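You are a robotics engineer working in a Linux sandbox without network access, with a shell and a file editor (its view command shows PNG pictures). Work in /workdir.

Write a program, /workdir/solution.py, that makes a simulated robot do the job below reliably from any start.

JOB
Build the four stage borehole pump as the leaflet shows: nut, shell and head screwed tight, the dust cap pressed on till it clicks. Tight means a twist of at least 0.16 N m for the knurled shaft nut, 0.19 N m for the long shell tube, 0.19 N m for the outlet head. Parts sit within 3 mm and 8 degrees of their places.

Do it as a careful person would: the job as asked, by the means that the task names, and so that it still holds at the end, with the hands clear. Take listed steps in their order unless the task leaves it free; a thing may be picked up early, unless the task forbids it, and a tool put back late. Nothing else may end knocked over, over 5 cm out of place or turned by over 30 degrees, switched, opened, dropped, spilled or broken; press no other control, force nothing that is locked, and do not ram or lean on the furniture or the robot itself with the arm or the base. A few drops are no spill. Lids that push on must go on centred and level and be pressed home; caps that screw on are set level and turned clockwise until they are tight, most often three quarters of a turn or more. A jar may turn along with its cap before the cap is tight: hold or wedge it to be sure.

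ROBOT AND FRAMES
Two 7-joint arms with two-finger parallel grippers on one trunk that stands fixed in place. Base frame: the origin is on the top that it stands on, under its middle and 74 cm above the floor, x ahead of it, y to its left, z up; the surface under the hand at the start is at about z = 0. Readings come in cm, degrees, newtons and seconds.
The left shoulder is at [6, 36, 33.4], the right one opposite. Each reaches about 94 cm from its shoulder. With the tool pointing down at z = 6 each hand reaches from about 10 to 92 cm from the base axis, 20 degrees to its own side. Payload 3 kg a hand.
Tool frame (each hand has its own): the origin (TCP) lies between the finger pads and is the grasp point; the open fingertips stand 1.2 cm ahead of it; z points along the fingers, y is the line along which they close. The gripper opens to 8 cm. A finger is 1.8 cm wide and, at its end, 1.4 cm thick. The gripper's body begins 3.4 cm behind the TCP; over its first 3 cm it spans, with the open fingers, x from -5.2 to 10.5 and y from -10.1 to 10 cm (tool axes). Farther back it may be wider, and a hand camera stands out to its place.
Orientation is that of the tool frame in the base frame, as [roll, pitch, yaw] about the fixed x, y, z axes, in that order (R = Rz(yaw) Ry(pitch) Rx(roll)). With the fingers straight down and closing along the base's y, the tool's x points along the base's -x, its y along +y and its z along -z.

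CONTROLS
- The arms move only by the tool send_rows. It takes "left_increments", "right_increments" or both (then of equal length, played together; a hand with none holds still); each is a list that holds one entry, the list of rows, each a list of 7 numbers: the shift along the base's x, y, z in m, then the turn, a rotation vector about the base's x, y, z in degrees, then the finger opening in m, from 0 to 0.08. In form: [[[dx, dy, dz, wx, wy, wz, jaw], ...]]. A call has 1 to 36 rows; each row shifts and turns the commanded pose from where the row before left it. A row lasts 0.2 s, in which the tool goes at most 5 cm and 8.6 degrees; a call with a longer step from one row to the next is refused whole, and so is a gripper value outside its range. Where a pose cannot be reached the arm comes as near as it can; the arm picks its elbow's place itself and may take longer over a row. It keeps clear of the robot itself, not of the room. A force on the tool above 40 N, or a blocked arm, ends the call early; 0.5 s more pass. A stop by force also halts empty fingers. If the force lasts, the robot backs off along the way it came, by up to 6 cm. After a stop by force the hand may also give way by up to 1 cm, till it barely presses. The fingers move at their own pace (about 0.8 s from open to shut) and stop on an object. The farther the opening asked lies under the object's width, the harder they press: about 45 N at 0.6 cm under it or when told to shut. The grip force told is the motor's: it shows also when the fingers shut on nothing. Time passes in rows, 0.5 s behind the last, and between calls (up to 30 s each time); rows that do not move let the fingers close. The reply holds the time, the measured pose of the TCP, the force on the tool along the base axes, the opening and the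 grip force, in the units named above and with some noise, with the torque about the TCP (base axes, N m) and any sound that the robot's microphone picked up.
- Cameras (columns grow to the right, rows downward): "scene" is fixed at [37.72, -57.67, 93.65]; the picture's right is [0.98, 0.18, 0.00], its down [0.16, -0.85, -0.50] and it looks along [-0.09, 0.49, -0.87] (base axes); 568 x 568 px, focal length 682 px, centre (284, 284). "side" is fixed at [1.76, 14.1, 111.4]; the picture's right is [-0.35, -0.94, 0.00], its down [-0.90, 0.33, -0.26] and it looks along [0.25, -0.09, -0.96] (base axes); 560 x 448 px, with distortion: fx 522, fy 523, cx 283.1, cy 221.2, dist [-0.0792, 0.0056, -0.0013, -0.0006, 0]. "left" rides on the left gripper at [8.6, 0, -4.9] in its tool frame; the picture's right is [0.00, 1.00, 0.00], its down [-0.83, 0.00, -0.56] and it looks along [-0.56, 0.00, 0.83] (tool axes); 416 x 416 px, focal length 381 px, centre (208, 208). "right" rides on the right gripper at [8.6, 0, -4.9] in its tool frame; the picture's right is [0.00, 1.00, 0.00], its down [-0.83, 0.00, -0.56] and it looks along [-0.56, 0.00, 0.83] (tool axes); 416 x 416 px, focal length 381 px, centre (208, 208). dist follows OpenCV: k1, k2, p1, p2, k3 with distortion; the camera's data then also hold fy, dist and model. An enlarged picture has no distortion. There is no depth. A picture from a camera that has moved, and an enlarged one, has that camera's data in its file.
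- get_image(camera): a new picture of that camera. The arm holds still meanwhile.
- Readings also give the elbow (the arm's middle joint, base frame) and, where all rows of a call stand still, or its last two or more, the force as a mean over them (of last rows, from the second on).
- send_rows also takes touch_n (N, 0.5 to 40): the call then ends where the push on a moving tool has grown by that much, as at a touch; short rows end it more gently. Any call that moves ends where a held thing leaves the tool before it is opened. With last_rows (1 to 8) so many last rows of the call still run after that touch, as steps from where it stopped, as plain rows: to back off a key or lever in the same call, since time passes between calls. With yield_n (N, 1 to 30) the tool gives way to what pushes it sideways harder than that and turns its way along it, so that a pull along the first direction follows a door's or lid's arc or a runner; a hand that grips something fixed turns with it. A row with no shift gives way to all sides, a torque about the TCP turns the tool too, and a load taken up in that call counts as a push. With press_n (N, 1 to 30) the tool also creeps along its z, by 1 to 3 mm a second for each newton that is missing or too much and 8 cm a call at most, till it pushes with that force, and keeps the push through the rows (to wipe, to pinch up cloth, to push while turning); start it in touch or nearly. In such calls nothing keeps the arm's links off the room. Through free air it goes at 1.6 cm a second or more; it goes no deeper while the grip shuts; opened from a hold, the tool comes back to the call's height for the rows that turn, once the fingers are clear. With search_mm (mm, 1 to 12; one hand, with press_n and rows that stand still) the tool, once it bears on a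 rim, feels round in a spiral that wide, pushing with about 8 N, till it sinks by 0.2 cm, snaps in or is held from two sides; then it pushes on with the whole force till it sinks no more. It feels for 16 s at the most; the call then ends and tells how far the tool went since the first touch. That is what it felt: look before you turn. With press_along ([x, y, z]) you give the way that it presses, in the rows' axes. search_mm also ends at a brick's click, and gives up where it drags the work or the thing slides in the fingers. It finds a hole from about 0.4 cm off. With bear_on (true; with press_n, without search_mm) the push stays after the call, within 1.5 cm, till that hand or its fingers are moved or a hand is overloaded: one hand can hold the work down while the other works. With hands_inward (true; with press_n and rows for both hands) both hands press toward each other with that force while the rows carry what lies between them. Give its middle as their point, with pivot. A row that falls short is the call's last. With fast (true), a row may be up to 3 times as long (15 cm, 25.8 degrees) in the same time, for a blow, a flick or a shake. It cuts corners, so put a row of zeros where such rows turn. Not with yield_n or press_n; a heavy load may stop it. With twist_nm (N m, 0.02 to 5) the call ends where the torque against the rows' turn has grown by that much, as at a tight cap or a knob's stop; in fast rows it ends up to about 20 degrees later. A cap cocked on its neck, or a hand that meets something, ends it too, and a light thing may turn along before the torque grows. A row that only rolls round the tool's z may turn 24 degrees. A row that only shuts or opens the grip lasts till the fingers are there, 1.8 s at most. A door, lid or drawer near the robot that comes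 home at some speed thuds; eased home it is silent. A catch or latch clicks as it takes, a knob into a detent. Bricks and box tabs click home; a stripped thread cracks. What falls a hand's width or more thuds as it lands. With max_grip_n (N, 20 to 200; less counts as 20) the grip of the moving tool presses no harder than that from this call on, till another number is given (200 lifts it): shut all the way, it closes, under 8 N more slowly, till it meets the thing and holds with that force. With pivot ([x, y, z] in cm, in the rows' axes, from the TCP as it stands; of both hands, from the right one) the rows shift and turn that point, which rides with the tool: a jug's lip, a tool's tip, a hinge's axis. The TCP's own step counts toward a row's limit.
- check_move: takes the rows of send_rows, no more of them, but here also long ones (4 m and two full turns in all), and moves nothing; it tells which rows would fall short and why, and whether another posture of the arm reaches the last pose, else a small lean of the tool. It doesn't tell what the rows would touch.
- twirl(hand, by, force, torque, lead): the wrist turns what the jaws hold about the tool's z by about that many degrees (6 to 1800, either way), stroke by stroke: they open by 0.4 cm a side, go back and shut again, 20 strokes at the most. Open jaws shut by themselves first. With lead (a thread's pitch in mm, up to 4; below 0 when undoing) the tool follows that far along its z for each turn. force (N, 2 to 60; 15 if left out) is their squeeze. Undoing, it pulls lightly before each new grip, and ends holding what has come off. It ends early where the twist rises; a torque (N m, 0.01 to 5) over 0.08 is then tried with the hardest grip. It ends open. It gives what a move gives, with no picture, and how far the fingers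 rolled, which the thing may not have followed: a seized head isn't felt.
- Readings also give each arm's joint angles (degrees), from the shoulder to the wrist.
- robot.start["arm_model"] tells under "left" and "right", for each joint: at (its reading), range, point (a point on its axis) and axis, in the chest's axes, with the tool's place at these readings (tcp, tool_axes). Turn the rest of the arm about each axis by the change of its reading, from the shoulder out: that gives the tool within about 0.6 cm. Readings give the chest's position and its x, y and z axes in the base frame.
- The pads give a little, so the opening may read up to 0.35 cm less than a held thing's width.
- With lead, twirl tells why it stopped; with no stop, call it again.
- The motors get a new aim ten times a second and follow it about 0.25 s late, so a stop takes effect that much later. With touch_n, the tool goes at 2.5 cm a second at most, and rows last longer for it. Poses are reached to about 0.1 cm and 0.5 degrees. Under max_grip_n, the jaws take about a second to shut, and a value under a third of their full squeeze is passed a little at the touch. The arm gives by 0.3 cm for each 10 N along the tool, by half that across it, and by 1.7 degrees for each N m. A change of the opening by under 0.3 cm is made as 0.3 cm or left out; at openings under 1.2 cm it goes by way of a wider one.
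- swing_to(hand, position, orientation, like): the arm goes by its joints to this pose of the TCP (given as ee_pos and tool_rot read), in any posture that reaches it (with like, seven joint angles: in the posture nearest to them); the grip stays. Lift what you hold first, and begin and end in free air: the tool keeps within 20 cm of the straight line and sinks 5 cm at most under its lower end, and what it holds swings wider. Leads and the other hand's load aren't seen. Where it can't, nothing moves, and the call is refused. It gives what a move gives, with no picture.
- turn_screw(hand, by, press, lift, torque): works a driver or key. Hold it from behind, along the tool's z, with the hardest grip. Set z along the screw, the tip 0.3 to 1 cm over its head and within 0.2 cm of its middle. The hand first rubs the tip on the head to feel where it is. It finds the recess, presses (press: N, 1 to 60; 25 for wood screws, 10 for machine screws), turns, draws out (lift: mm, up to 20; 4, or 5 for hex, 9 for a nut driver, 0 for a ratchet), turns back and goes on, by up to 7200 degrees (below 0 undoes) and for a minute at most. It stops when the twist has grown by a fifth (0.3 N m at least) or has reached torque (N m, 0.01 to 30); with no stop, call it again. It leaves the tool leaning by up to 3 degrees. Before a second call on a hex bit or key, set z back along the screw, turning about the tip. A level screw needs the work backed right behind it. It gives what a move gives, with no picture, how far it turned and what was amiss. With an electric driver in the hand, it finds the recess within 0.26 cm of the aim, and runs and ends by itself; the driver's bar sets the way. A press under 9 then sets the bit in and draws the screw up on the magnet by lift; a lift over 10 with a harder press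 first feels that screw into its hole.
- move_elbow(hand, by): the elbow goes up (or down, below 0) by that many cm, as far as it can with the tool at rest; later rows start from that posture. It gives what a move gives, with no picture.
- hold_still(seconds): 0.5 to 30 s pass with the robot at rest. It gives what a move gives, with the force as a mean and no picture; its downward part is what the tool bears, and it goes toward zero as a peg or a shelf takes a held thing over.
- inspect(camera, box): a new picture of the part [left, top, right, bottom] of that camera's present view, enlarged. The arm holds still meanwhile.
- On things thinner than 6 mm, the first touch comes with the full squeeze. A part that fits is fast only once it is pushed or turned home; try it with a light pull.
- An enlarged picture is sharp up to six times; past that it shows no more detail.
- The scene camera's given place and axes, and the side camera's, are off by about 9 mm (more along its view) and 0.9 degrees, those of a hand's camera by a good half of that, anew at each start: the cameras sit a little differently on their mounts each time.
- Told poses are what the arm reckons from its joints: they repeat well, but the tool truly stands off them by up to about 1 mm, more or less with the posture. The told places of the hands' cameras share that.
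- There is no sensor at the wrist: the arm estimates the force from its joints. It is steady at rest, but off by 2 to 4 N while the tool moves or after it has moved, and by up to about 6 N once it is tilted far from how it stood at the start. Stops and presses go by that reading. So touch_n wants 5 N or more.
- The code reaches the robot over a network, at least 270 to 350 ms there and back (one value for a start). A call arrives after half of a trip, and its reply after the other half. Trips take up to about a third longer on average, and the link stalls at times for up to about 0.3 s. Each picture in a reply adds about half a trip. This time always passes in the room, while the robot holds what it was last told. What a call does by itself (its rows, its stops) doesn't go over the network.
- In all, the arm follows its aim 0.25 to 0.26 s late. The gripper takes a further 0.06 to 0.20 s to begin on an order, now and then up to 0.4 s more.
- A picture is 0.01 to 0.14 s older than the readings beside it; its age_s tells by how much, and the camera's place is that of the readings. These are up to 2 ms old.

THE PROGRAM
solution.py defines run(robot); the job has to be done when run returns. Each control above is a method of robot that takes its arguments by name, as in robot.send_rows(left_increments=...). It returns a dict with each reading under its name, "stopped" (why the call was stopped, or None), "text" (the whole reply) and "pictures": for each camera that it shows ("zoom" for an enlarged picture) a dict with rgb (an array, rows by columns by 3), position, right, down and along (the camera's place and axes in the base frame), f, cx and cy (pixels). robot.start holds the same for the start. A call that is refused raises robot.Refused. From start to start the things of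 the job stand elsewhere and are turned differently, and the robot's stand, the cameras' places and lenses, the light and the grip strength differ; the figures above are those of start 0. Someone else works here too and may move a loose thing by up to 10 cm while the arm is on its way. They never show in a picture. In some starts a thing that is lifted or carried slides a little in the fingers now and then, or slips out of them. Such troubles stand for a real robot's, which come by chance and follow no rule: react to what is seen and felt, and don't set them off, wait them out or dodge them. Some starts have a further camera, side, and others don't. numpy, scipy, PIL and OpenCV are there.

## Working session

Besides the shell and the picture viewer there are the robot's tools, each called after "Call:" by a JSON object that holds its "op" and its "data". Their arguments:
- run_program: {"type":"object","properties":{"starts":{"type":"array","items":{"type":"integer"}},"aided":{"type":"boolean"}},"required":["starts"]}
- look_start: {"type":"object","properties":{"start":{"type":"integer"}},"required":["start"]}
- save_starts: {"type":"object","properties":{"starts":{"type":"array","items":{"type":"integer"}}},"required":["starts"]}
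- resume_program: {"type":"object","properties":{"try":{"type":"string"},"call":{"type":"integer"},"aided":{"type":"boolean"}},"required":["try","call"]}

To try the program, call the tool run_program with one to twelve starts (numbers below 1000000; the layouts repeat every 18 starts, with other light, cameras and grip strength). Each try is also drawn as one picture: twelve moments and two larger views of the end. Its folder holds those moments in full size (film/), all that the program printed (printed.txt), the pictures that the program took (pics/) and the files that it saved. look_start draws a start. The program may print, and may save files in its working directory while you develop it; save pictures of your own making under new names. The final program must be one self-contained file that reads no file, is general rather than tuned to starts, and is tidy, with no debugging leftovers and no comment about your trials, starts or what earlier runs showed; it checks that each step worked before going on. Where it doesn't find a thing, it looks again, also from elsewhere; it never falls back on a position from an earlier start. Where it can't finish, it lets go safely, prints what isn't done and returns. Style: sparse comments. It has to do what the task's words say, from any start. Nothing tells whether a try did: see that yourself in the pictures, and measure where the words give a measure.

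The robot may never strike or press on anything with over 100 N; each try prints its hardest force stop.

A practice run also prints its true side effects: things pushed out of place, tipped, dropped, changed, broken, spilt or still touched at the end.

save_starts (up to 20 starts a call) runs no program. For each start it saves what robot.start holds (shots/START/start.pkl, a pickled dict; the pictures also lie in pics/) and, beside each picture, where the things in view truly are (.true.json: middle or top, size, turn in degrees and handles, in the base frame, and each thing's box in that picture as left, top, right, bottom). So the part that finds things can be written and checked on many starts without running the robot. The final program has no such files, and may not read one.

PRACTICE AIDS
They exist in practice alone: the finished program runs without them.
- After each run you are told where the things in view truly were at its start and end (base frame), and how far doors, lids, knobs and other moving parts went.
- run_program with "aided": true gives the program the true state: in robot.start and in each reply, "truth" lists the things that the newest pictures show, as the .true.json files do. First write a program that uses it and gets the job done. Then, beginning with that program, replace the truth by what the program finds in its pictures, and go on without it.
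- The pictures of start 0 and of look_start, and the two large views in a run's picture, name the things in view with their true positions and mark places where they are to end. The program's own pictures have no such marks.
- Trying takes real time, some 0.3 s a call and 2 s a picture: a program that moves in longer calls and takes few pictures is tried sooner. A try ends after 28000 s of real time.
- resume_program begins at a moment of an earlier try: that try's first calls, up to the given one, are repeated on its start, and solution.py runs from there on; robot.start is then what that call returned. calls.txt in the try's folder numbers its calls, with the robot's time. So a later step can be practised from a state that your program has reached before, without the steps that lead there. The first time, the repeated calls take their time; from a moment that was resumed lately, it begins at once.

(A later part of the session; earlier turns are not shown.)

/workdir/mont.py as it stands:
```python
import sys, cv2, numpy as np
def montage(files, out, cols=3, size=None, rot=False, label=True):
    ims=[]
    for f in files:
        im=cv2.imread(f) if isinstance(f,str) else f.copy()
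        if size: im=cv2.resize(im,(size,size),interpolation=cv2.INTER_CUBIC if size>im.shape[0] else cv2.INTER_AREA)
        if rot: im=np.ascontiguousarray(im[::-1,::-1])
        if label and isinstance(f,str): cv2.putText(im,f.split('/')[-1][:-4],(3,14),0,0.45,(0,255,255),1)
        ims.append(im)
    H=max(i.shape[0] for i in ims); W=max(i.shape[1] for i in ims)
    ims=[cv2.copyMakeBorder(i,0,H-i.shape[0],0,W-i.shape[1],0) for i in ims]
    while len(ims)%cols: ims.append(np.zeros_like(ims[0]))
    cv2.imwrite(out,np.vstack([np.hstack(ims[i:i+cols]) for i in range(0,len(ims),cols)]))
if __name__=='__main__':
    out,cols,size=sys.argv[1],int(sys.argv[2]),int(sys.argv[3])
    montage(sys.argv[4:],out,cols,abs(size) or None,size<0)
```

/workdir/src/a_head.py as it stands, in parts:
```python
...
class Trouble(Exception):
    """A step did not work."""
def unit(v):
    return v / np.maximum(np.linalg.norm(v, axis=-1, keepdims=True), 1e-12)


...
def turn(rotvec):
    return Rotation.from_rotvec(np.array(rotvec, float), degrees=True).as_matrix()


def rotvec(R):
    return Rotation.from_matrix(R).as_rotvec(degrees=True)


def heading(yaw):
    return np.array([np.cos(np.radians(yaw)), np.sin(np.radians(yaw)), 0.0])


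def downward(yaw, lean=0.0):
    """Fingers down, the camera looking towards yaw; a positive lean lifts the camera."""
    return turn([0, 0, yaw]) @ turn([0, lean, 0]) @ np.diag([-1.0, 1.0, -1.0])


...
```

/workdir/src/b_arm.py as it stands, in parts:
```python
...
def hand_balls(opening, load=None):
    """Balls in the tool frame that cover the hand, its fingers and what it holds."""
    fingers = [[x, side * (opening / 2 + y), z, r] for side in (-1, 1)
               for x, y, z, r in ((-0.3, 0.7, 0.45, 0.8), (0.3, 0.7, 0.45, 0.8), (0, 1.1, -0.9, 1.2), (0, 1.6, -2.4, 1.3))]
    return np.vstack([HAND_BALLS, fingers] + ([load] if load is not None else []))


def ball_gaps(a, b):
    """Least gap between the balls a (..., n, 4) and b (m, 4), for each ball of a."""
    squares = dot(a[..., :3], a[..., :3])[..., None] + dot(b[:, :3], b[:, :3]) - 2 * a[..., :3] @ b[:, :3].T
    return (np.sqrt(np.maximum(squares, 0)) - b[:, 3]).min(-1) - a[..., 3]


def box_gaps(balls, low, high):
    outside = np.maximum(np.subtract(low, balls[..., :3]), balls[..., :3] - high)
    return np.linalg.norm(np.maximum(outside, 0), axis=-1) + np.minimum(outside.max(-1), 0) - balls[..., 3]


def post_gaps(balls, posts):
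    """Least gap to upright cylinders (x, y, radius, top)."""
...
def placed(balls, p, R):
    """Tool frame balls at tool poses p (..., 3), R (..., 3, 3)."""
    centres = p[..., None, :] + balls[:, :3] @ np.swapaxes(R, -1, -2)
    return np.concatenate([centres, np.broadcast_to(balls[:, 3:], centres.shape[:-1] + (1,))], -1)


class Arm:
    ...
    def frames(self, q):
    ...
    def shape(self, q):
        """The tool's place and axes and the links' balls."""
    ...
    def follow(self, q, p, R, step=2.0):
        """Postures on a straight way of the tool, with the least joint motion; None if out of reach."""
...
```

View /workdir/v/a.png

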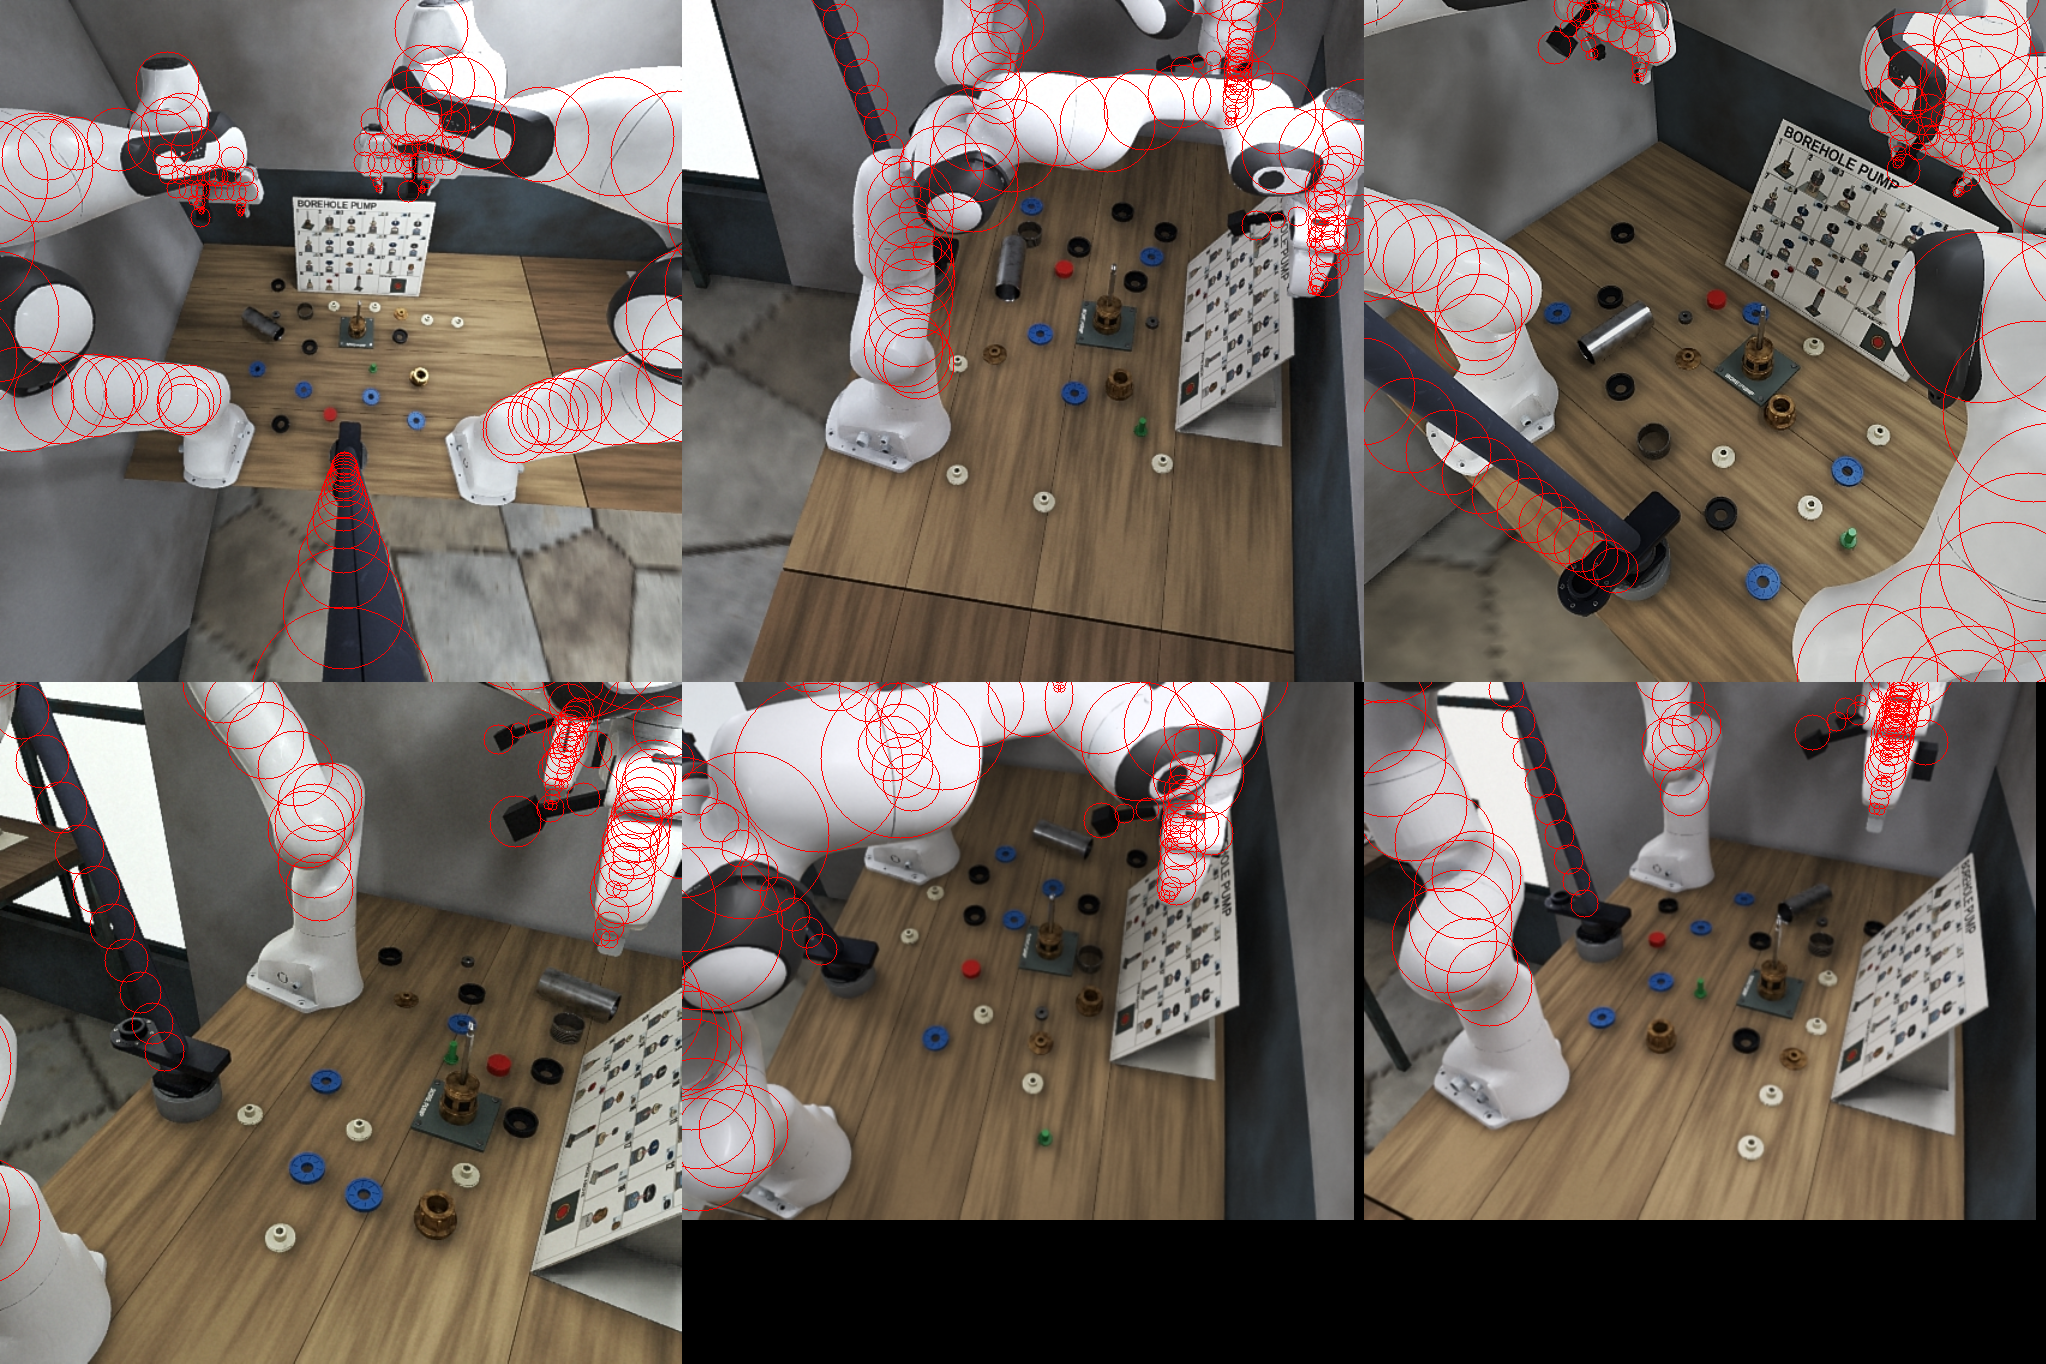

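```bash
cd /workdir; cat > src/c_room.py <<'E'
class Room:
    """What the arms have to keep clear of."""

    def __init__(self, arms):
        self.arms = arms
        self.wall_y = arms['left'].shoulder[1] + 14
        self.wall_x = 72.0
        self.leaflet = (50.0, -35.0, 45.0)
        self.pump = None
        self.things = []
        self.feet = [(arm.shoulder[0], arm.shoulder[1], r, top) for arm in arms.values() for r, top in ((7.4, 6), (6.3, 16))]
        self.feet.append((0, 0, 5.3, 8))
        self.blocks = [((-11, -2.8, 0), (7.5, 2.8, 11))]
        for arm in arms.values():
            x, y, _ = arm.shoulder
            self.blocks += [((x - 16, y - 9.6, 0), (x + 1, y + 9.6, 2.5)), ((x - 14, y - 7.5, 0), (x, y + 7.5, 11))]
        self.mast = np.array([[-1.5 - 0.18 * z, 0, 9 + z, 3.4] for z in range(0, 90, 4)])

    def fixed_gaps(self, balls):
        x, y, z, r = np.moveaxis(balls, -1, 0)
        foot, y0, y1 = self.leaflet
        slope = (foot - x) * np.sin(LEAFLET_SLOPE) + z * np.cos(LEAFLET_SLOPE)
        beside = np.maximum(y0 - y, y - y1)
        face = np.maximum(slope, z - LEAFLET_HEIGHT)
        leaflet = np.hypot(np.maximum(face, 0), np.maximum(beside, 0)) + np.minimum(np.maximum(face, beside), 0)
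        gaps = np.minimum.reduce([leaflet, self.wall_y - y, self.wall_x - x]) - r
        posts = self.feet + (self.pump or [(40, 4, 15, 20)])
        return np.minimum.reduce([gaps, post_gaps(balls, posts), ball_gaps(balls, self.mast)]
                                 + [box_gaps(balls, *block) for block in self.blocks])

    def loose_gaps(self, balls, skip=None):
        posts = [post for thing in self.things if thing is not skip for post in thing.posts()]
        gaps = np.full(balls.shape[:-1], 8.0)
        low = balls[..., 2] - balls[..., 3] < 14
        if posts and low.any():
            gaps[low] = post_gaps(balls[low], posts)
        return gaps

    def hand_gap(self, balls, skip=None):
        """Clearance of a placed hand; only its body has to stay off the bench."""
        body = balls[..., :len(HAND_BALLS), :]
        return np.minimum(np.minimum(self.fixed_gaps(balls), self.loose_gaps(balls, skip)).min(-1),
                          (body[..., 2] - body[..., 3]).min(-1))

    def gap(self, hand, q, tool, other, skip=None):
        """Clearance of the postures q (n, 7), with more asked of the links than of the hand."""
        p, R, links = self.arms[hand].shape(q)
        held = placed(tool, p, R)
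        free = links[:, 4:]
        around = np.minimum.reduce([self.fixed_gaps(free[:, 3:]).min(-1), self.loose_gaps(free, skip).min(-1),
                                    (free[..., 2] - free[..., 3]).min(-1)])
        around = np.minimum(around, (self.wall_y - links[..., 1] - links[..., 3]).min(-1))
        front = np.concatenate([links[:, 19:], held], 1)
        own = np.linalg.norm(front[:, :, None, :3] - links[:, None, :9, :3], axis=-1)
        own = (own - front[:, :, None, 3] - links[:, None, :9, 3]).min((1, 2))
        fore = np.linalg.norm(held[:, :, None, :3] - links[:, None, 16:21, :3], axis=-1)
        fore = (fore - held[:, :, None, 3] - links[:, None, 16:21, 3]).min((1, 2))
        apart = ball_gaps(np.concatenate([links, held], 1), other).min(-1)
        return np.minimum.reduce([self.hand_gap(held, skip), around - 1, own - 0.5, fore + 1, apart - 2])


E
cat > src/f_bot.py <<'E'
# ---------------------------------------------------------------- motion

def strain(arm, q):
    """How awkward postures are."""
    tight = np.maximum(20 - np.minimum(q - arm.low, arm.high - q), 0)
    return (tight ** 2).sum(-1) / 200 + (np.abs(q[..., 2]) + np.abs(q[..., 4])) / 60


class Body:
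    """The robot, its last readings and what it knows of the room."""

    def __init__(self, robot):
        self.robot = robot
        self.last = robot.start
        self.arms = {hand: Arm(robot.start, hand) for hand in HANDS}
        self.room = Room(self.arms)
        self.aim = {hand: self.pose(hand) for hand in HANDS}
        self.jaw = {hand: self.width(hand) for hand in HANDS}
        self.load = dict.fromkeys(HANDS)
        self.stations = {}

    def pose(self, hand):
        return (np.array(self.last[hand + '_ee_pos']),
                Rotation.from_euler('xyz', self.last[hand + '_tool_rot'], degrees=True).as_matrix())

    def joints(self, hand):
        return np.array(self.last[hand + '_joint angles'])

    def width(self, hand):
        return self.last[hand + '_grip_width']

    def force(self, hand):
        return np.array(self.last[hand + '_contact_force'])

    def call(self, name, **arguments):
        try:
            self.last = getattr(self.robot, name)(**arguments)
        except self.robot.Refused as refusal:
            raise Trouble(f'{name} was refused: {refusal}') from None
        return self.last

    def rows(self, hand, rows, **options):
        """Plays rows of shift (cm) and turn; returns why they were stopped, or None."""
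        for first in range(0, len(rows), 36):
            part = np.array(rows[first:first + 36], float)
            sent = [[*(row[:3] / 100).tolist(), *row[3:].tolist(), min(self.jaw[hand], 8) / 100] for row in part]
            reply = self.call('send_rows', **{hand + '_increments': [sent]}, **options)
            p, R = self.aim[hand]
            for row in part:
                p, R = p + row[:3], turn(row[3:]) @ R
            self.aim[hand] = p, R
            if reply['stopped'] or 'press_n' in options or np.linalg.norm(p - self.pose(hand)[0]) > 1:
                self.aim[hand] = self.pose(hand)
            if reply['stopped']:
                return reply['stopped']
        return None

    def steps(self, hand, p, R=None, step=3.0):
        p0, R0 = self.aim[hand]
        shift, swing = p - p0, np.zeros(3) if R is None else rotvec(R @ R0.T)
        count = int(max(np.linalg.norm(shift) / step, np.linalg.norm(swing) / 8)) + 1
        return [np.r_[shift, swing] / count] * count

    def line(self, hand, p, R=None, step=3.0, **options):
        return self.rows(hand, self.steps(hand, p, R, step), **options)

    def grip(self, hand, opening, **options):
        self.jaw[hand] = opening
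        self.rows(hand, [np.zeros(6)], **options)
        return self.width(hand)

    def gap(self, hand, q, skip=None, opening=None):
        other = HANDS[hand == 'left']
        p, R, links = self.arms[other].shape(self.joints(other))
        balls = np.vstack([links, placed(hand_balls(self.width(other), self.load[other]), p, R)])
        tool = hand_balls(self.width(hand) if opening is None else opening, self.load[hand])
        return self.room.gap(hand, np.atleast_2d(q), tool, balls, skip)

    def postures(self, hand, p, R, need=0.5, **options):
        """Clear postures for a pose, the best first, with their costs."""
        arm = self.arms[hand]
        q = arm.postures(p, R, 2.0)
        if len(q):
            gap = self.gap(hand, q, **options)
            q, gap = q[gap > need], gap[gap > need]
            cost = strain(arm, q) + 0.5 * np.maximum(4 - gap, 0) + np.abs(q - self.joints(hand)).max(-1) / 300
            return q[np.argsort(cost)], np.sort(cost)
        return q, np.zeros(0)

    def clear_swing(self, hand, a, b, margin):
        t = np.linspace(0, 1, int(np.abs(b - a).max() / 2.5) + 3)[:, None]
        q = a + t * (b - a)
        p = self.arms[hand].shape(q)[0]
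        if np.linalg.norm(p - p[0] - t * (p[-1] - p[0]), axis=1).max() > 16 or p[:, 2].min() < min(p[[0, -1], 2]) - 3:
            return False
        gap = self.gap(hand, q)
        travel = np.abs(b - a).max() * t[:, 0]
        ends = np.minimum(gap[0] + travel / 15, gap[-1] + travel[::-1] / 15) - 0.3
        return bool((gap >= np.minimum(margin, ends)).all())

    def waypoints(self, hand):
        if hand not in self.stations:
            arm, found = self.arms[hand], []
            for reach, bearing, z, yaw in itertools.product((36, 52), range(-110, 111, 22), (24, 40), (-70, 0, 70)):
                q = arm.postures(arm.shoulder * [1, 1, 0] + reach * heading(bearing) + z * UP, downward(bearing + yaw))
                if len(q):
                    elbow = arm.frames(q)[0][:, 3, 1]
                    found.append(q[np.argmin(strain(arm, q) + 0.3 * np.maximum(elbow - self.room.wall_y + 12, 0))])
            self.stations[hand] = np.array(found)
        return self.stations[hand]

    def route(self, hand, goal, margin=2.0):
        """Postures to swing through, found by a lazy search over waypoints; None if there is no way."""
        arm, start = self.arms[hand], self.joints(hand)
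        if self.clear_swing(hand, start, goal, margin):
            return [goal]
        nodes = []
        for q in (start, goal):
            p, R, _ = arm.shape(q)
            out = unit((p - arm.shoulder) * [1, 1, 0])
            for shift in (8 * UP, 16 * UP, 26 * UP, 10 * out + 5 * UP, 14 * out + 18 * UP, (-12, 0, 8), (-10, 0, 20)):
                way = arm.follow(q, p + shift, R, 5.0)
                nodes += [] if way is None else [way[-1]]
        nodes = np.vstack(nodes + [self.waypoints(hand)])
        nodes = np.vstack([start, goal, nodes[self.gap(hand, nodes) > margin]])
        cost = np.linalg.norm((nodes[:, None] - nodes) * [1, 1, 0.8, 1, 0.5, 0.5, 0.3], axis=-1) + 25
        queue, paths = [(0.0, 0.0, 0, [])], set()
        for _ in range(1500):
            while queue and queue[0][2] in paths:
                heapq.heappop(queue)
            if not queue:
                break
            _, spent, node, path = heapq.heappop(queue)
            if path and not self.clear_swing(hand, nodes[path[-1]], nodes[node], margin):
                continue
            if node == 1:
                return list(nodes[path[1:] + [1]])
            paths.add(node)
            for other in range(1, len(nodes)):
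                total = spent + cost[node, other]
                heapq.heappush(queue, (total + 1.5 * cost[other, 1] * (other != 1), total, other, path + [node]))
        return None

    def swing(self, hand, goal):
        route = self.route(hand, goal) or self.route(hand, goal, 0.7)
        if route is None:
            raise Trouble(f'no clear way for the {hand} arm')
        for q in route:
            p, R, _ = self.arms[hand].shape(q)
            angles = Rotation.from_matrix(R).as_euler('xyz', degrees=True)
            reply = self.call('swing_to', hand=hand, position=p.tolist(), orientation=angles.tolist(), like=q.tolist())
            self.aim[hand] = p, R
            if reply['stopped']:
                self.aim[hand] = self.pose(hand)
                raise Trouble(reply['stopped'])

    def go(self, hand, p, R, need=0.5):
        q, _ = self.postures(hand, np.asarray(p, float), R, need)
        if not len(q):
            raise Trouble(f'the {hand} hand cannot get to {np.round(p)}')
        self.swing(hand, q[0])

    def park(self, hand):
        shoulder = self.arms[hand].shoulder
        self.go(hand, shoulder + ([40, 0, 8] if hand == 'left' else [30, -25, 8]), downward(-20 if hand == 'left' else -40), 0)


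E
cat > dev.py <<'E'
import os,glob,pickle,time,sys,numpy as np,cv2
def source():
    return ''.join(open(f).read() for f in sorted(glob.glob('/workdir/src/*.py')))
def load(g):
    g.setdefault('LEAFLET_SLOPE',np.radians(64)); g.setdefault('LEAFLET_HEIGHT',29)
    for f in sorted(glob.glob('/workdir/src/*.py')): exec(compile(open(f).read(),f,'exec'),g)
KNOWN=('t:','left_','right_','chest ','left joints','right joints')
class Spy:
    """Logs every call and keeps the pictures."""
    def __init__(s,robot,quiet=False):
        s.robot=robot; s.start=robot.start; s.Refused=robot.Refused; s.n=0; s.last=robot.start; s.tag=''; s.quiet=quiet; s.t0=time.time()
        os.makedirs('my',exist_ok=True); pickle.dump(robot.start,open('my/start.pkl','wb'))
    def __getattr__(s,name):
        def f(**k):
            try: r=getattr(s.robot,name)(**k)
            except s.Refused as e:
                print('  REFUSED',name,e); raise
            s.n+=1
            if name in('get_image','inspect'):
                pic=list(r['pictures'].values())[0]
                pickle.dump(dict(tag=s.tag,cam=k['camera'],pic=pic,r={a:b for a,b in s.last.items() if a not in('pictures','arm_model')},truth=r.get('truth')),open(f'my/{s.n:04d}.pkl','wb'))
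                print(f'  [{s.n}] {name} {k["camera"]} {s.tag}'); return r
            if name=='check_move':
                print(f'  [{s.n}] check',r['text'][:200]); return r
            s.last=r
            h=k.get('hand') or ('left' if 'left_increments' in k else 'right' if 'right_increments' in k else getattr(s,'_h','left')) 
            s.__dict__['_h']=h
            o={a:b for a,b in k.items() if a not in('hand','left_increments','right_increments','position','orientation','like')}
            e=''
            if 'like' in k: e=f"dq {np.abs(np.array(k['like'])-r[h+'_joint angles']).max():.0f}"
            if name=='send_rows':
                a=np.array(k[h+'_increments'][0]); e=f"n{len(a)} d{(a[:,:3].sum(0)*100).round(2).tolist()} w{a[:,3:6].sum(0).round(1).tolist()} j{a[-1,6]*100:.1f}"
            print(f"  [{s.n}] {r['t']} {name} {h[0]} {e} {o or ''} -> {r[h+'_ee_pos']} {r[h+'_tool_rot']} F{r[h+'_contact_force']} Tz{r[h+'_wrist_torque'][2]} w{r[h+'_grip_width']} {r[h+'_finger_force']}")
            for l in r['text'].split('\n'):
                if not l.startswith(KNOWN) and 'so far' not in l: print('      >>',l)
            sys.stdout.flush()
            return r
        if name.startswith('_'): raise AttributeError(name)
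        return f
def shots(run):
    out=[]
    for f in sorted(glob.glob(f'/workdir/runs/{run}*/my/0*.pkl')):
        d=pickle.load(open(f,'rb')); d['n']=int(f[-8:-4]); d['file']=f; out.append(d)
    return out
E
cat > solution.py <<'E'
import sys; sys.path.insert(0,'/workdir')
import dev; dev.load(globals())
CAMP = np.array([8.6,0,-4.9])
CAMR = turn([0,-34.2,0])@np.array([[0,1,0],[-1,0,0],[0,0,1]]).T
def view_pose(target,az,el,dist):
    R=downward(az,el-55.8); along=R@CAMR[:,2]
    return np.array(target)-along*dist-R@CAMP,R
def run(robot):
    robot=dev.Spy(robot); b=Body(robot)
    B=np.array([38.2,4.2,0]); b.room.wall_y=61; b.room.leaflet=(53,-18,26); b.room.pump=[(38.2,4.2,3,8),(38.2,4.2,1,19.5)]
    class T:
        def __init__(s,*p): s.p=p
        def posts(s): return [s.p]
    b.room.things=[T(30,0,60,5)]
    def zoom(h,tag,P,half):
        p,R=b.pose(h); q=(R@CAMR).T@(np.array(P)-p-R@CAMP)
        u,v=208+380.6*q[:2]/q[2]; hh=min(208,max(35,380.6*half/q[2]))
        u,v=np.clip([u,v],hh,416-hh); robot.tag=tag
        robot.inspect(camera=h,box=[int(x) for x in(u-hh,v-hh,u+hh,v+hh)])
    def look(h,P,az,el,dist):
        try: b.go(h,*view_pose(P,az,el,dist),1.5)
        except Trouble as e: print(e); return False
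        b.call('hold_still',seconds=0.5); return True
    for h,az0 in (('left',-45),('right',50)):
        b.park(HANDS[h=='left'])
        for i,(az,el,dist) in enumerate([(0,56,24),(70,56,24),(-70,56,24),(180,56,24),(130,80,24),(0,85,24),(180,25,26),(-130,10,26),(130,10,26),(90,35,26),(-90,35,26)]):
            if look(h,B+[0,0,11],az0+az,el,dist):
                robot.tag=f'{h}_all{i}'; robot.get_image(camera=h)
                zoom(h,f'{h}_top{i}',B+[0,0,17],2.2)
                zoom(h,f'{h}_mid{i}',B+[0,0,4.5],4.5)
    parts=dict(sleeve=[25.7,20.9,1.4],bowl=[27.6,3.3,.8],diff=[41.3,-17.5,.5],cap=[46,14.5,1],imp=[27.2,-25.3,.9],valve=[32.7,-17.5,2.1],nut=[40.8,-8.4,.6],head=[27,-9,2],bear=[14,19,.7])
    h='right'
    for n,P in parts.items():
        k=0
        for el,dist in ((85,20),(50,20),(22,24)):
            for az in (180,-150,150,-120,120,90,-90,60,-60,0):
                if len(b.postures(h,*view_pose(P,az,el,dist),1.5)[0]) and look(h,P,az,el,dist):
                    zoom(h,f'{n}_{el}',P,3.5); break
    b.park('right'); h='left'
    P=np.array([33,36.5,2.7])
    for az,el,dist in((0,85,25),(-160,25,24),(180,40,24),(20,40,25),(-70,50,25)):
        if look(h,P,az,el,dist): zoom(h,f'tube_{az}',P,8)
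E
```

```text
(no output)
```

Call:
{"op": "run_program", "data": {"starts": [0]}}

```text
start 0: the program ran to its end; ended at 387 s after 218 calls; force stops 0; side effects: none; picture: runs/005_start0/film.png
truly, at the start (base frame, cm): strainer sleeve middle [25.7, 20.9, 1.4], turned -80.0 degrees; stage bowl middle [11.4, -8.1, 0.8], turned 74.0 degrees; stage impeller middle [47.3, -5.7, 0.9], turned 15.0 degrees; diffuser plate middle [19.4, 36.0, 0.5], turned 58.0 degrees; stage bowl middle [27.6, 3.3, 0.8], turned -58.0 degrees; stage impeller middle [37.9, -36.4, 0.9], turned -25.0 degrees; diffuser plate middle [36.2, 25.2, 0.5], turned 114.0 degrees; stage bowl middle [35.1, 14.2, 0.8], turned 64.0 degrees; stage impeller middle [27.2, -25.3, 0.9], turned 167.0 degrees; diffuser plate middle [3.7, -21.6, 0.5], turned -147.0 degrees; stage bowl middle [11.3, 6.8, 0.8], turned -146.0 degrees; stage impeller middle [35.0, -4.5, 0.9], turned -165.0 degrees; diffuser plate middle [41.3, -17.5, 0.5], turned -23.0 degrees; top bearing middle [14.0, 19.0, 0.7], turned 58.0 degrees; check valve middle [32.7, -17.5, 2.1], turned -96.0 degrees; knurled shaft nut middle [40.8, -8.4, 0.6], turned -108.0 degrees
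truly, at the end (base frame, cm): strainer sleeve middle [25.7, 20.9, 1.4], turned -80.0 degrees; stage bowl middle [11.4, -8.1, 0.8], turned 74.0 degrees; stage impeller middle [47.3, -5.7, 0.9], turned 15.0 degrees; diffuser plate middle [19.4, 36.0, 0.5], turned 58.0 degrees; stage bowl middle [27.6, 3.3, 0.8], turned -58.0 degrees; stage impeller middle [37.9, -36.4, 0.9], turned -25.0 degrees; diffuser plate middle [36.2, 25.2, 0.5], turned 114.0 degrees; stage bowl middle [35.1, 14.2, 0.8], turned 64.0 degrees; stage impeller middle [27.2, -25.3, 0.9], turned 167.0 degrees; diffuser plate middle [3.7, -21.6, 0.5], turned -147.0 degrees; stage bowl middle [11.3, 6.8, 0.8], turned -146.0 degrees; stage impeller middle [35.0, -4.5, 0.9], turned -165.0 degrees; diffuser plate middle [41.3, -17.5, 0.5], turned -23.0 degrees; top bearing middle [14.0, 19.0, 0.7], turned 58.0 degrees; check valve middle [32.7, -17.5, 2.1], turned -96.0 degrees; knurled shaft nut middle [40.8, -8.4, 0.6], turned -108.0 degrees
_50
  [193] 342.8 swing_to r dq 17  -> [39.42, -8.93, 27.7] [-179.9, 33.5, 0.2] F[-0.6, -1.5, -1.8] Tz0.31 w8.0 0.1
  [194] 344.4 swing_to r dq 2  -> [39.38, -9.03, 11.69] [179.9, 33.9, -0.2] F[1.0, 0.2, 0.1] Tz0.52 w8.0 0.0
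  [195] 345.7 hold_still r  {'seconds': 0.5} -> [39.37, -9.03, 11.69] [-180.0, 33.8, -0.2] F[0.9, 0.2, 0.0] Tz0.49 w8.0 0.1
  [196] inspect right head_22
  [197] 348.7 swing_to r dq 1  -> [29.28, -8.97, 31.77] [-180.0, 33.6, -0.3] F[0.3, -2.4, -0.2] Tz0.16 w8.0 0.1
  [198] 352.1 swing_to r dq 1  -> [11.06, 17.35, 12.14] [179.9, -29.2, 29.9] F[2.6, -0.1, -0.5] Tz0.27 w8.0 0.1
  [199] 353.6 hold_still r  {'seconds': 0.5} -> [11.1, 17.34, 12.15] [179.9, -29.1, 29.9] F[2.6, 0.0, -0.5] Tz0.27 w8.0 0.1
  [200] inspect right bear_85
  [201] 357.3 swing_to r dq 2  -> [20.64, -3.13, 24.01] [179.9, -0.1, -44.0] F[1.2, -0.7, -1.4] Tz0.16 w8.0 0.0
  [202] 359.8 swing_to r dq 1  -> [17.84, 19.01, 12.0] [179.8, 5.8, -0.2] F[1.4, 0.0, -0.1] Tz0.3 w8.0 0.1
  [203] 361.1 hold_still r  {'seconds': 0.5} -> [17.84, 18.99, 12.01] [179.9, 5.8, -0.3] F[1.2, 0.0, 0.0] Tz0.3 w8.0 0.1
  [204] inspect right bear_50
  [205] 363.6 swing_to r dq 3  -> [26.42, 18.95, 10.38] [179.8, 33.6, -0.3] F[0.2, -1.3, -0.7] Tz0.22 w8.0 0.0
  [206] 365.0 hold_still r  {'seconds': 0.5} -> [26.38, 19.0, 10.39] [179.8, 33.7, -0.2] F[0.2, -1.2, -0.6] Tz0.25 w8.0 0.0
  [207] inspect right bear_22
  [208] 369.9 swing_to r dq 2  -> [54.17, -16.55, 39.99] [179.7, -0.1, -157.8] F[1.3, 0.1, -0.8] Tz0.2 w8.0 0.1
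  [209] 372.2 swing_to r dq 1  -> [35.96, -61.08, 41.39] [179.8, 0.2, 140.1] F[0.7, -0.5, -1.2] Tz0.19 w8.0 0.2
  [210] 373.8 swing_to l dq 0  -> [35.91, 36.5, 19.09] [-179.9, -29.3, -179.9] F[-0.6, 1.9, -0.2] Tz0.12 w8.0 0.0
  [211] 375.2 hold_still l  {'seconds': 0.5} -> [35.98, 36.5, 19.17] [-179.8, -29.2, 179.9] F[-0.7, 1.9, -0.3] Tz0.13 w8.0 0.1
  [212] inspect left tube_0
  [213] 381.1 swing_to l dq 1  -> [44.16, 40.59, 13.06] [-179.9, 30.8, 20.2] F[-1.0, 1.3, 0.7] Tz0.09 w8.0 0.0
  [214] 382.5 hold_still l  {'seconds': 0.5} -> [44.16, 40.59, 13.06] [-179.8, 30.8, 20.3] F[-0.9, 1.3, 0.7] Tz0.1 w8.0 0.1
  [215] inspect left tube_-160
  [216] 384.7 swing_to l dq 0  -> [41.75, 36.53, 15.81] [-179.9, 15.7, -0.1] F[-0.4, 2.5, -0.1] Tz0.0 w8.0 0.1
  [217] 386.2 hold_still l  {'seconds': 0.5} -> [41.75, 36.51, 15.79] [180.0, 15.8, 0.0] F[-0.7, 0.8, 0.7] Tz-0.04 w8.0 0.2
  [218] inspect left tube_180
the left hand cannot get to [24. 33. 16.]
the left hand cannot get to [31. 43. 18.]
```

```bash
cd /workdir; ls -l --time-style=full-iso runs/005_start0/my | sed -n '2p;$p'; ls -l --time-style=full-iso runs/005_start0/film.png; grep -c . runs/005_start0/printed.txt; grep -v -e hold_still -e inspect runs/005_start0/printed.txt | cut -c1-110 | head -60; python3 - <<'E'
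import dev,cv2
from mont import montage
S=dev.shots('005')
def im(s):
    i=s['pic']['rgb'][...,::-1].copy(); cv2.putText(i,f"{s['n']} {s['tag']}",(3,14),0,.5,(0,255,255)); return i
print([s['tag'] for s in S])
montage([im(s) for s in S if '_all' in s['tag']],'v/a.png',5,380)
montage([im(s) for s in S if not s['tag'].startswith(('left','right'))],'v/b.png',6,330)
E
```

```text
-rw-r--r-- 1 agent agent  521575 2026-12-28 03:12:38.816536594 +0000 0004.pkl
-rw-r--r-- 1 agent agent 2763966 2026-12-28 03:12:35.085427639 +0000 start.pkl
-rw-r--r-- 1 agent agent 1224576 1970-01-01 00:00:00.000000000 +0000 runs/005_start0/film.png
222
  [1] 2.6 swing_to r dq 1  -> [36.0, -61.07, 41.4] [-180.0, -0.1, 140.2] F[2.8, 0.7, -2.0] Tz0.31 w8.0 0.1
  [2] 4.9 swing_to l dq 1  -> [34.71, 7.63, 25.93] [179.9, -0.2, 135.2] F[-0.6, 0.4, -0.9] Tz0.01 w8.0 0.1
  [4] get_image left left_all0
  [7] 10.9 swing_to l dq 1  -> [33.79, 2.16, 25.99] [179.9, -0.1, -155.0] F[-1.0, 1.3, 0.2] Tz0.0 w8.0 0.1
  [9] get_image left left_all1
  [12] 18.8 swing_to l dq 2  -> [40.21, 8.57, 25.95] [-179.9, -0.2, 65.1] F[-2.2, 1.7, -0.3] Tz-0.09 w8.0 0.0
  [14] get_image left left_all2
  [17] 25.5 swing_to l dq 2  -> [41.62, 0.75, 26.01] [-179.8, -0.2, -45.0] F[-3.6, 2.7, 0.5] Tz0.18 w8.0 0.0
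  [19] get_image left left_all3
  [22] 36.3 swing_to l dq 3  -> [38.35, 5.91, 26.62] [-179.9, -24.1, -95.2] F[-2.2, -0.3, -0.2] Tz0.16 w8.0 0.
  [24] get_image left left_all4
  [27] 42.8 swing_to l dq 2  -> [40.34, 1.99, 26.4] [-180.0, -29.4, 135.0] F[-3.6, 2.7, 0.4] Tz-0.05 w8.0 0.1
  [29] get_image left left_all5
  [32] 51.2 swing_to l dq 3  -> [47.83, -5.49, 22.13] [179.8, 31.0, -45.2] F[-1.8, 3.5, -0.5] Tz0.26 w8.0 0.0
  [34] get_image left left_all6
the left hand cannot get to [54.  6. 18.]
  [37] 56.2 swing_to l dq 1  -> [36.82, -11.84, 18.27] [-179.9, 45.9, -94.9] F[-1.9, 2.1, 0.7] Tz-0.07 w8.0 0.
  [39] get_image left left_all8
  [42] 67.4 swing_to l dq 0  -> [30.07, -3.93, 24.37] [-179.9, 20.7, -135.1] F[-2.4, 1.2, -0.4] Tz0.18 w8.0 0.
  [44] get_image left left_all9
  [47] 77.0 swing_to l dq 7  -> [46.39, 12.33, 24.37] [-180.0, 21.1, 45.0] F[-0.6, 1.8, 1.3] Tz0.13 w8.0 0.1
  [49] get_image left left_all10
  [52] 83.5 swing_to l dq 1  -> [45.97, 36.02, 41.43] [-180.0, -0.1, 160.2] F[-1.7, 2.3, -1.8] Tz-0.12 w8.0 0.
  [53] 87.2 swing_to r dq 2  -> [35.07, 0.52, 25.98] [-179.8, -0.3, -130.0] F[0.8, -1.0, -0.3] Tz0.21 w8.0 0.0
  [55] get_image right right_all0
  [58] 93.3 swing_to r dq 5  -> [40.65, 0.02, 26.02] [179.9, -0.3, -60.0] F[-0.3, -1.1, -2.2] Tz0.37 w8.0 0.1
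  [60] get_image right right_all1
  [63] 101.1 swing_to r dq 5  -> [33.66, 5.85, 25.99] [-179.9, 0.0, 160.1] F[2.3, -2.1, -0.1] Tz0.46 w8.0 0.1
  [65] get_image right right_all2
  [68] 111.3 swing_to r dq 4  -> [41.32, 7.92, 25.96] [179.9, -0.2, 49.9] F[-0.9, -2.1, -0.4] Tz0.27 w8.0 0.1
  [70] get_image right right_all3
  [73] 117.3 swing_to r dq 2  -> [36.56, 4.23, 26.66] [-179.9, -24.2, -0.2] F[0.6, -1.4, -0.1] Tz0.31 w8.0 0.0
  [75] get_image right right_all4
  [78] 123.8 swing_to r dq 1  -> [40.17, 6.52, 26.45] [-180.0, -29.3, -130.2] F[0.1, -2.5, -1.0] Tz0.11 w8.0 0
  [80] get_image right right_all5
  [83] 131.4 swing_to r dq 2  -> [57.98, -36.06, 39.98] [179.9, 0.0, -110.0] F[0.7, -0.7, 0.2] Tz0.24 w8.0 0.1
  [84] 134.8 swing_to r dq 4  -> [46.99, 14.64, 22.13] [-179.9, 30.9, 49.8] F[0.3, -1.8, 1.2] Tz0.66 w8.0 0.1
  [86] get_image right right_all6
  [89] 144.0 swing_to r dq 4  -> [57.98, -36.07, 40.01] [-179.8, 0.0, -110.0] F[-0.5, -0.4, -0.6] Tz0.17 w8.0 
  [90] 147.1 swing_to r dq 2  -> [27.03, 11.51, 23.97] [-180.0, -0.1, -43.9] F[0.6, -2.5, 0.0] Tz0.32 w8.0 0.0
  [91] 151.2 swing_to r dq 1  -> [35.41, 20.06, 18.23] [179.7, 45.6, 99.6] F[-1.5, 0.4, -1.1] Tz0.42 w8.0 0.1
  [93] get_image right right_all7
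the right hand cannot get to [54.  4. 18.]
  [96] 159.7 swing_to r dq 3  -> [27.16, 11.47, 24.0] [179.9, -0.2, -44.2] F[0.5, 0.5, 0.1] Tz0.29 w8.0 0.0
  [97] 162.1 swing_to r dq 1  -> [47.0, -3.24, 24.36] [-179.9, 20.8, -39.8] F[-0.3, -0.2, -1.0] Tz0.15 w8.0 0.
  [99] get_image right right_all9
  [102] 169.5 swing_to r dq 5  -> [27.11, 11.46, 39.98] [180.0, 0.0, -114.2] F[2.0, -1.2, 0.0] Tz0.3 w8.0 0.0
  [103] 172.8 swing_to r dq 1  -> [29.35, 11.65, 24.41] [179.8, 20.8, 139.9] F[1.1, -1.1, -1.5] Tz0.27 w8.0 0.
  [105] get_image right right_all10
  [108] 181.2 swing_to r dq 1  -> [22.76, 19.24, 12.83] [179.7, -29.2, 30.1] F[3.5, 0.2, 0.0] Tz0.37 w8.0 0.0
  [111] 186.0 swing_to r dq 3  -> [29.48, 20.89, 12.75] [-179.8, 5.7, 0.3] F[2.5, -2.3, -0.2] Tz0.18 w8.0 0.0
  [114] 189.9 swing_to r dq 0  -> [38.08, 20.86, 11.05] [180.0, 33.9, -0.1] F[0.8, -1.2, -0.2] Tz0.12 w8.0 0.1
  [117] 194.8 swing_to r dq 2  -> [43.43, 0.09, 39.94] [179.9, 0.2, -66.0] F[1.9, 0.3, -0.2] Tz0.07 w8.0 0.0
  [118] 197.4 swing_to r dq 4  -> [24.18, 3.33, 12.23] [-180.0, -29.3, 0.1] F[0.7, -0.6, 0.9] Tz0.37 w8.0 0.1
  [121] 203.0 swing_to r dq 17  -> [30.92, 5.22, 20.17] [179.9, 5.7, 30.0] F[1.0, -2.3, -0.5] Tz0.09 w8.0 0.0
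  [122] 204.8 swing_to r dq 3  -> [30.85, 5.2, 12.08] [-179.7, 5.9, 30.1] F[0.0, -1.7, 0.2] Tz0.26 w8.0 0.1
  [125] 208.3 swing_to r dq 1  -> [30.88, 5.17, 20.07] [-179.7, 5.8, 30.1] F[-0.4, -0.6, -0.6] Tz0.28 w8.0 0.1
  [126] 210.4 swing_to r dq 3  -> [21.8, 14.06, 18.49] [179.8, 33.7, 60.1] F[0.7, -1.4, -1.0] Tz0.28 w8.0 0.1
  [127] 211.9 swing_to r dq 5  -> [33.76, 13.98, 10.47] [-179.8, 34.0, 60.1] F[0.2, -0.5, -0.3] Tz0.38 w8.0 0.
  [130] 215.8 swing_to r dq 2  -> [21.69, 13.98, 18.58] [179.9, 33.6, 59.8] F[0.1, -0.4, -1.3] Tz0.44 w8.0 0.0
['left_all0', 'left_top0', 'left_mid0', 'left_all1', 'left_top1', 'left_mid1', 'left_all2', 'left_top2', 'left_mid2', 'left_all3', 'left_top3', 'left_mid3', 'left_all4', 'left_top4', 'left_mid4', 'left_all5', 'left_top5', 'left_mid5', 'left_all6', 'left_top6', 'left_mid6', 'left_all8', 'left_top8', 'left_mid8', 'left_all9', 'left_top9', 'left_mid9', 'left_all10', 'left_top10', 'left_mid10', 'right_all0', 'right_top0', 'right_mid0', 'right_all1', 'right_top1', 'right_mid1', 'right_all2', 'right_top2', 'right_mid2', 'right_all3', 'right_top3', 'right_mid3', 'right_all4', 'right_top4', 'right_mid4', 'right_all5', 'right_top5', 'right_mid5', 'right_all6', 'right_top6', 'right_mid6', 'right_all7', 'right_top7', 'right_mid7', 'right_all9', 'right_top9', 'right_mid9', 'right_all10', 'right_top10', 'right_mid10', 'sleeve_85', 'sleeve_50', 'sleeve_22', 'bowl_85', 'bowl_50', 'bowl_22', 'diff_85', 'diff_50', 'diff_22', 'cap_85', 'cap_50', 'cap_22', 'imp_85', 'imp_50', 'imp_22', 'valve_85', 'valve_50', 'valve_22', 'nut_85', 'nut_50', 'nut_22', 'head_85', 'head_50', 'head_22', 'bear_85', 'bear_50', 'bear_22', 'tube_0', 'tube_-160', 'tube_180']
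```

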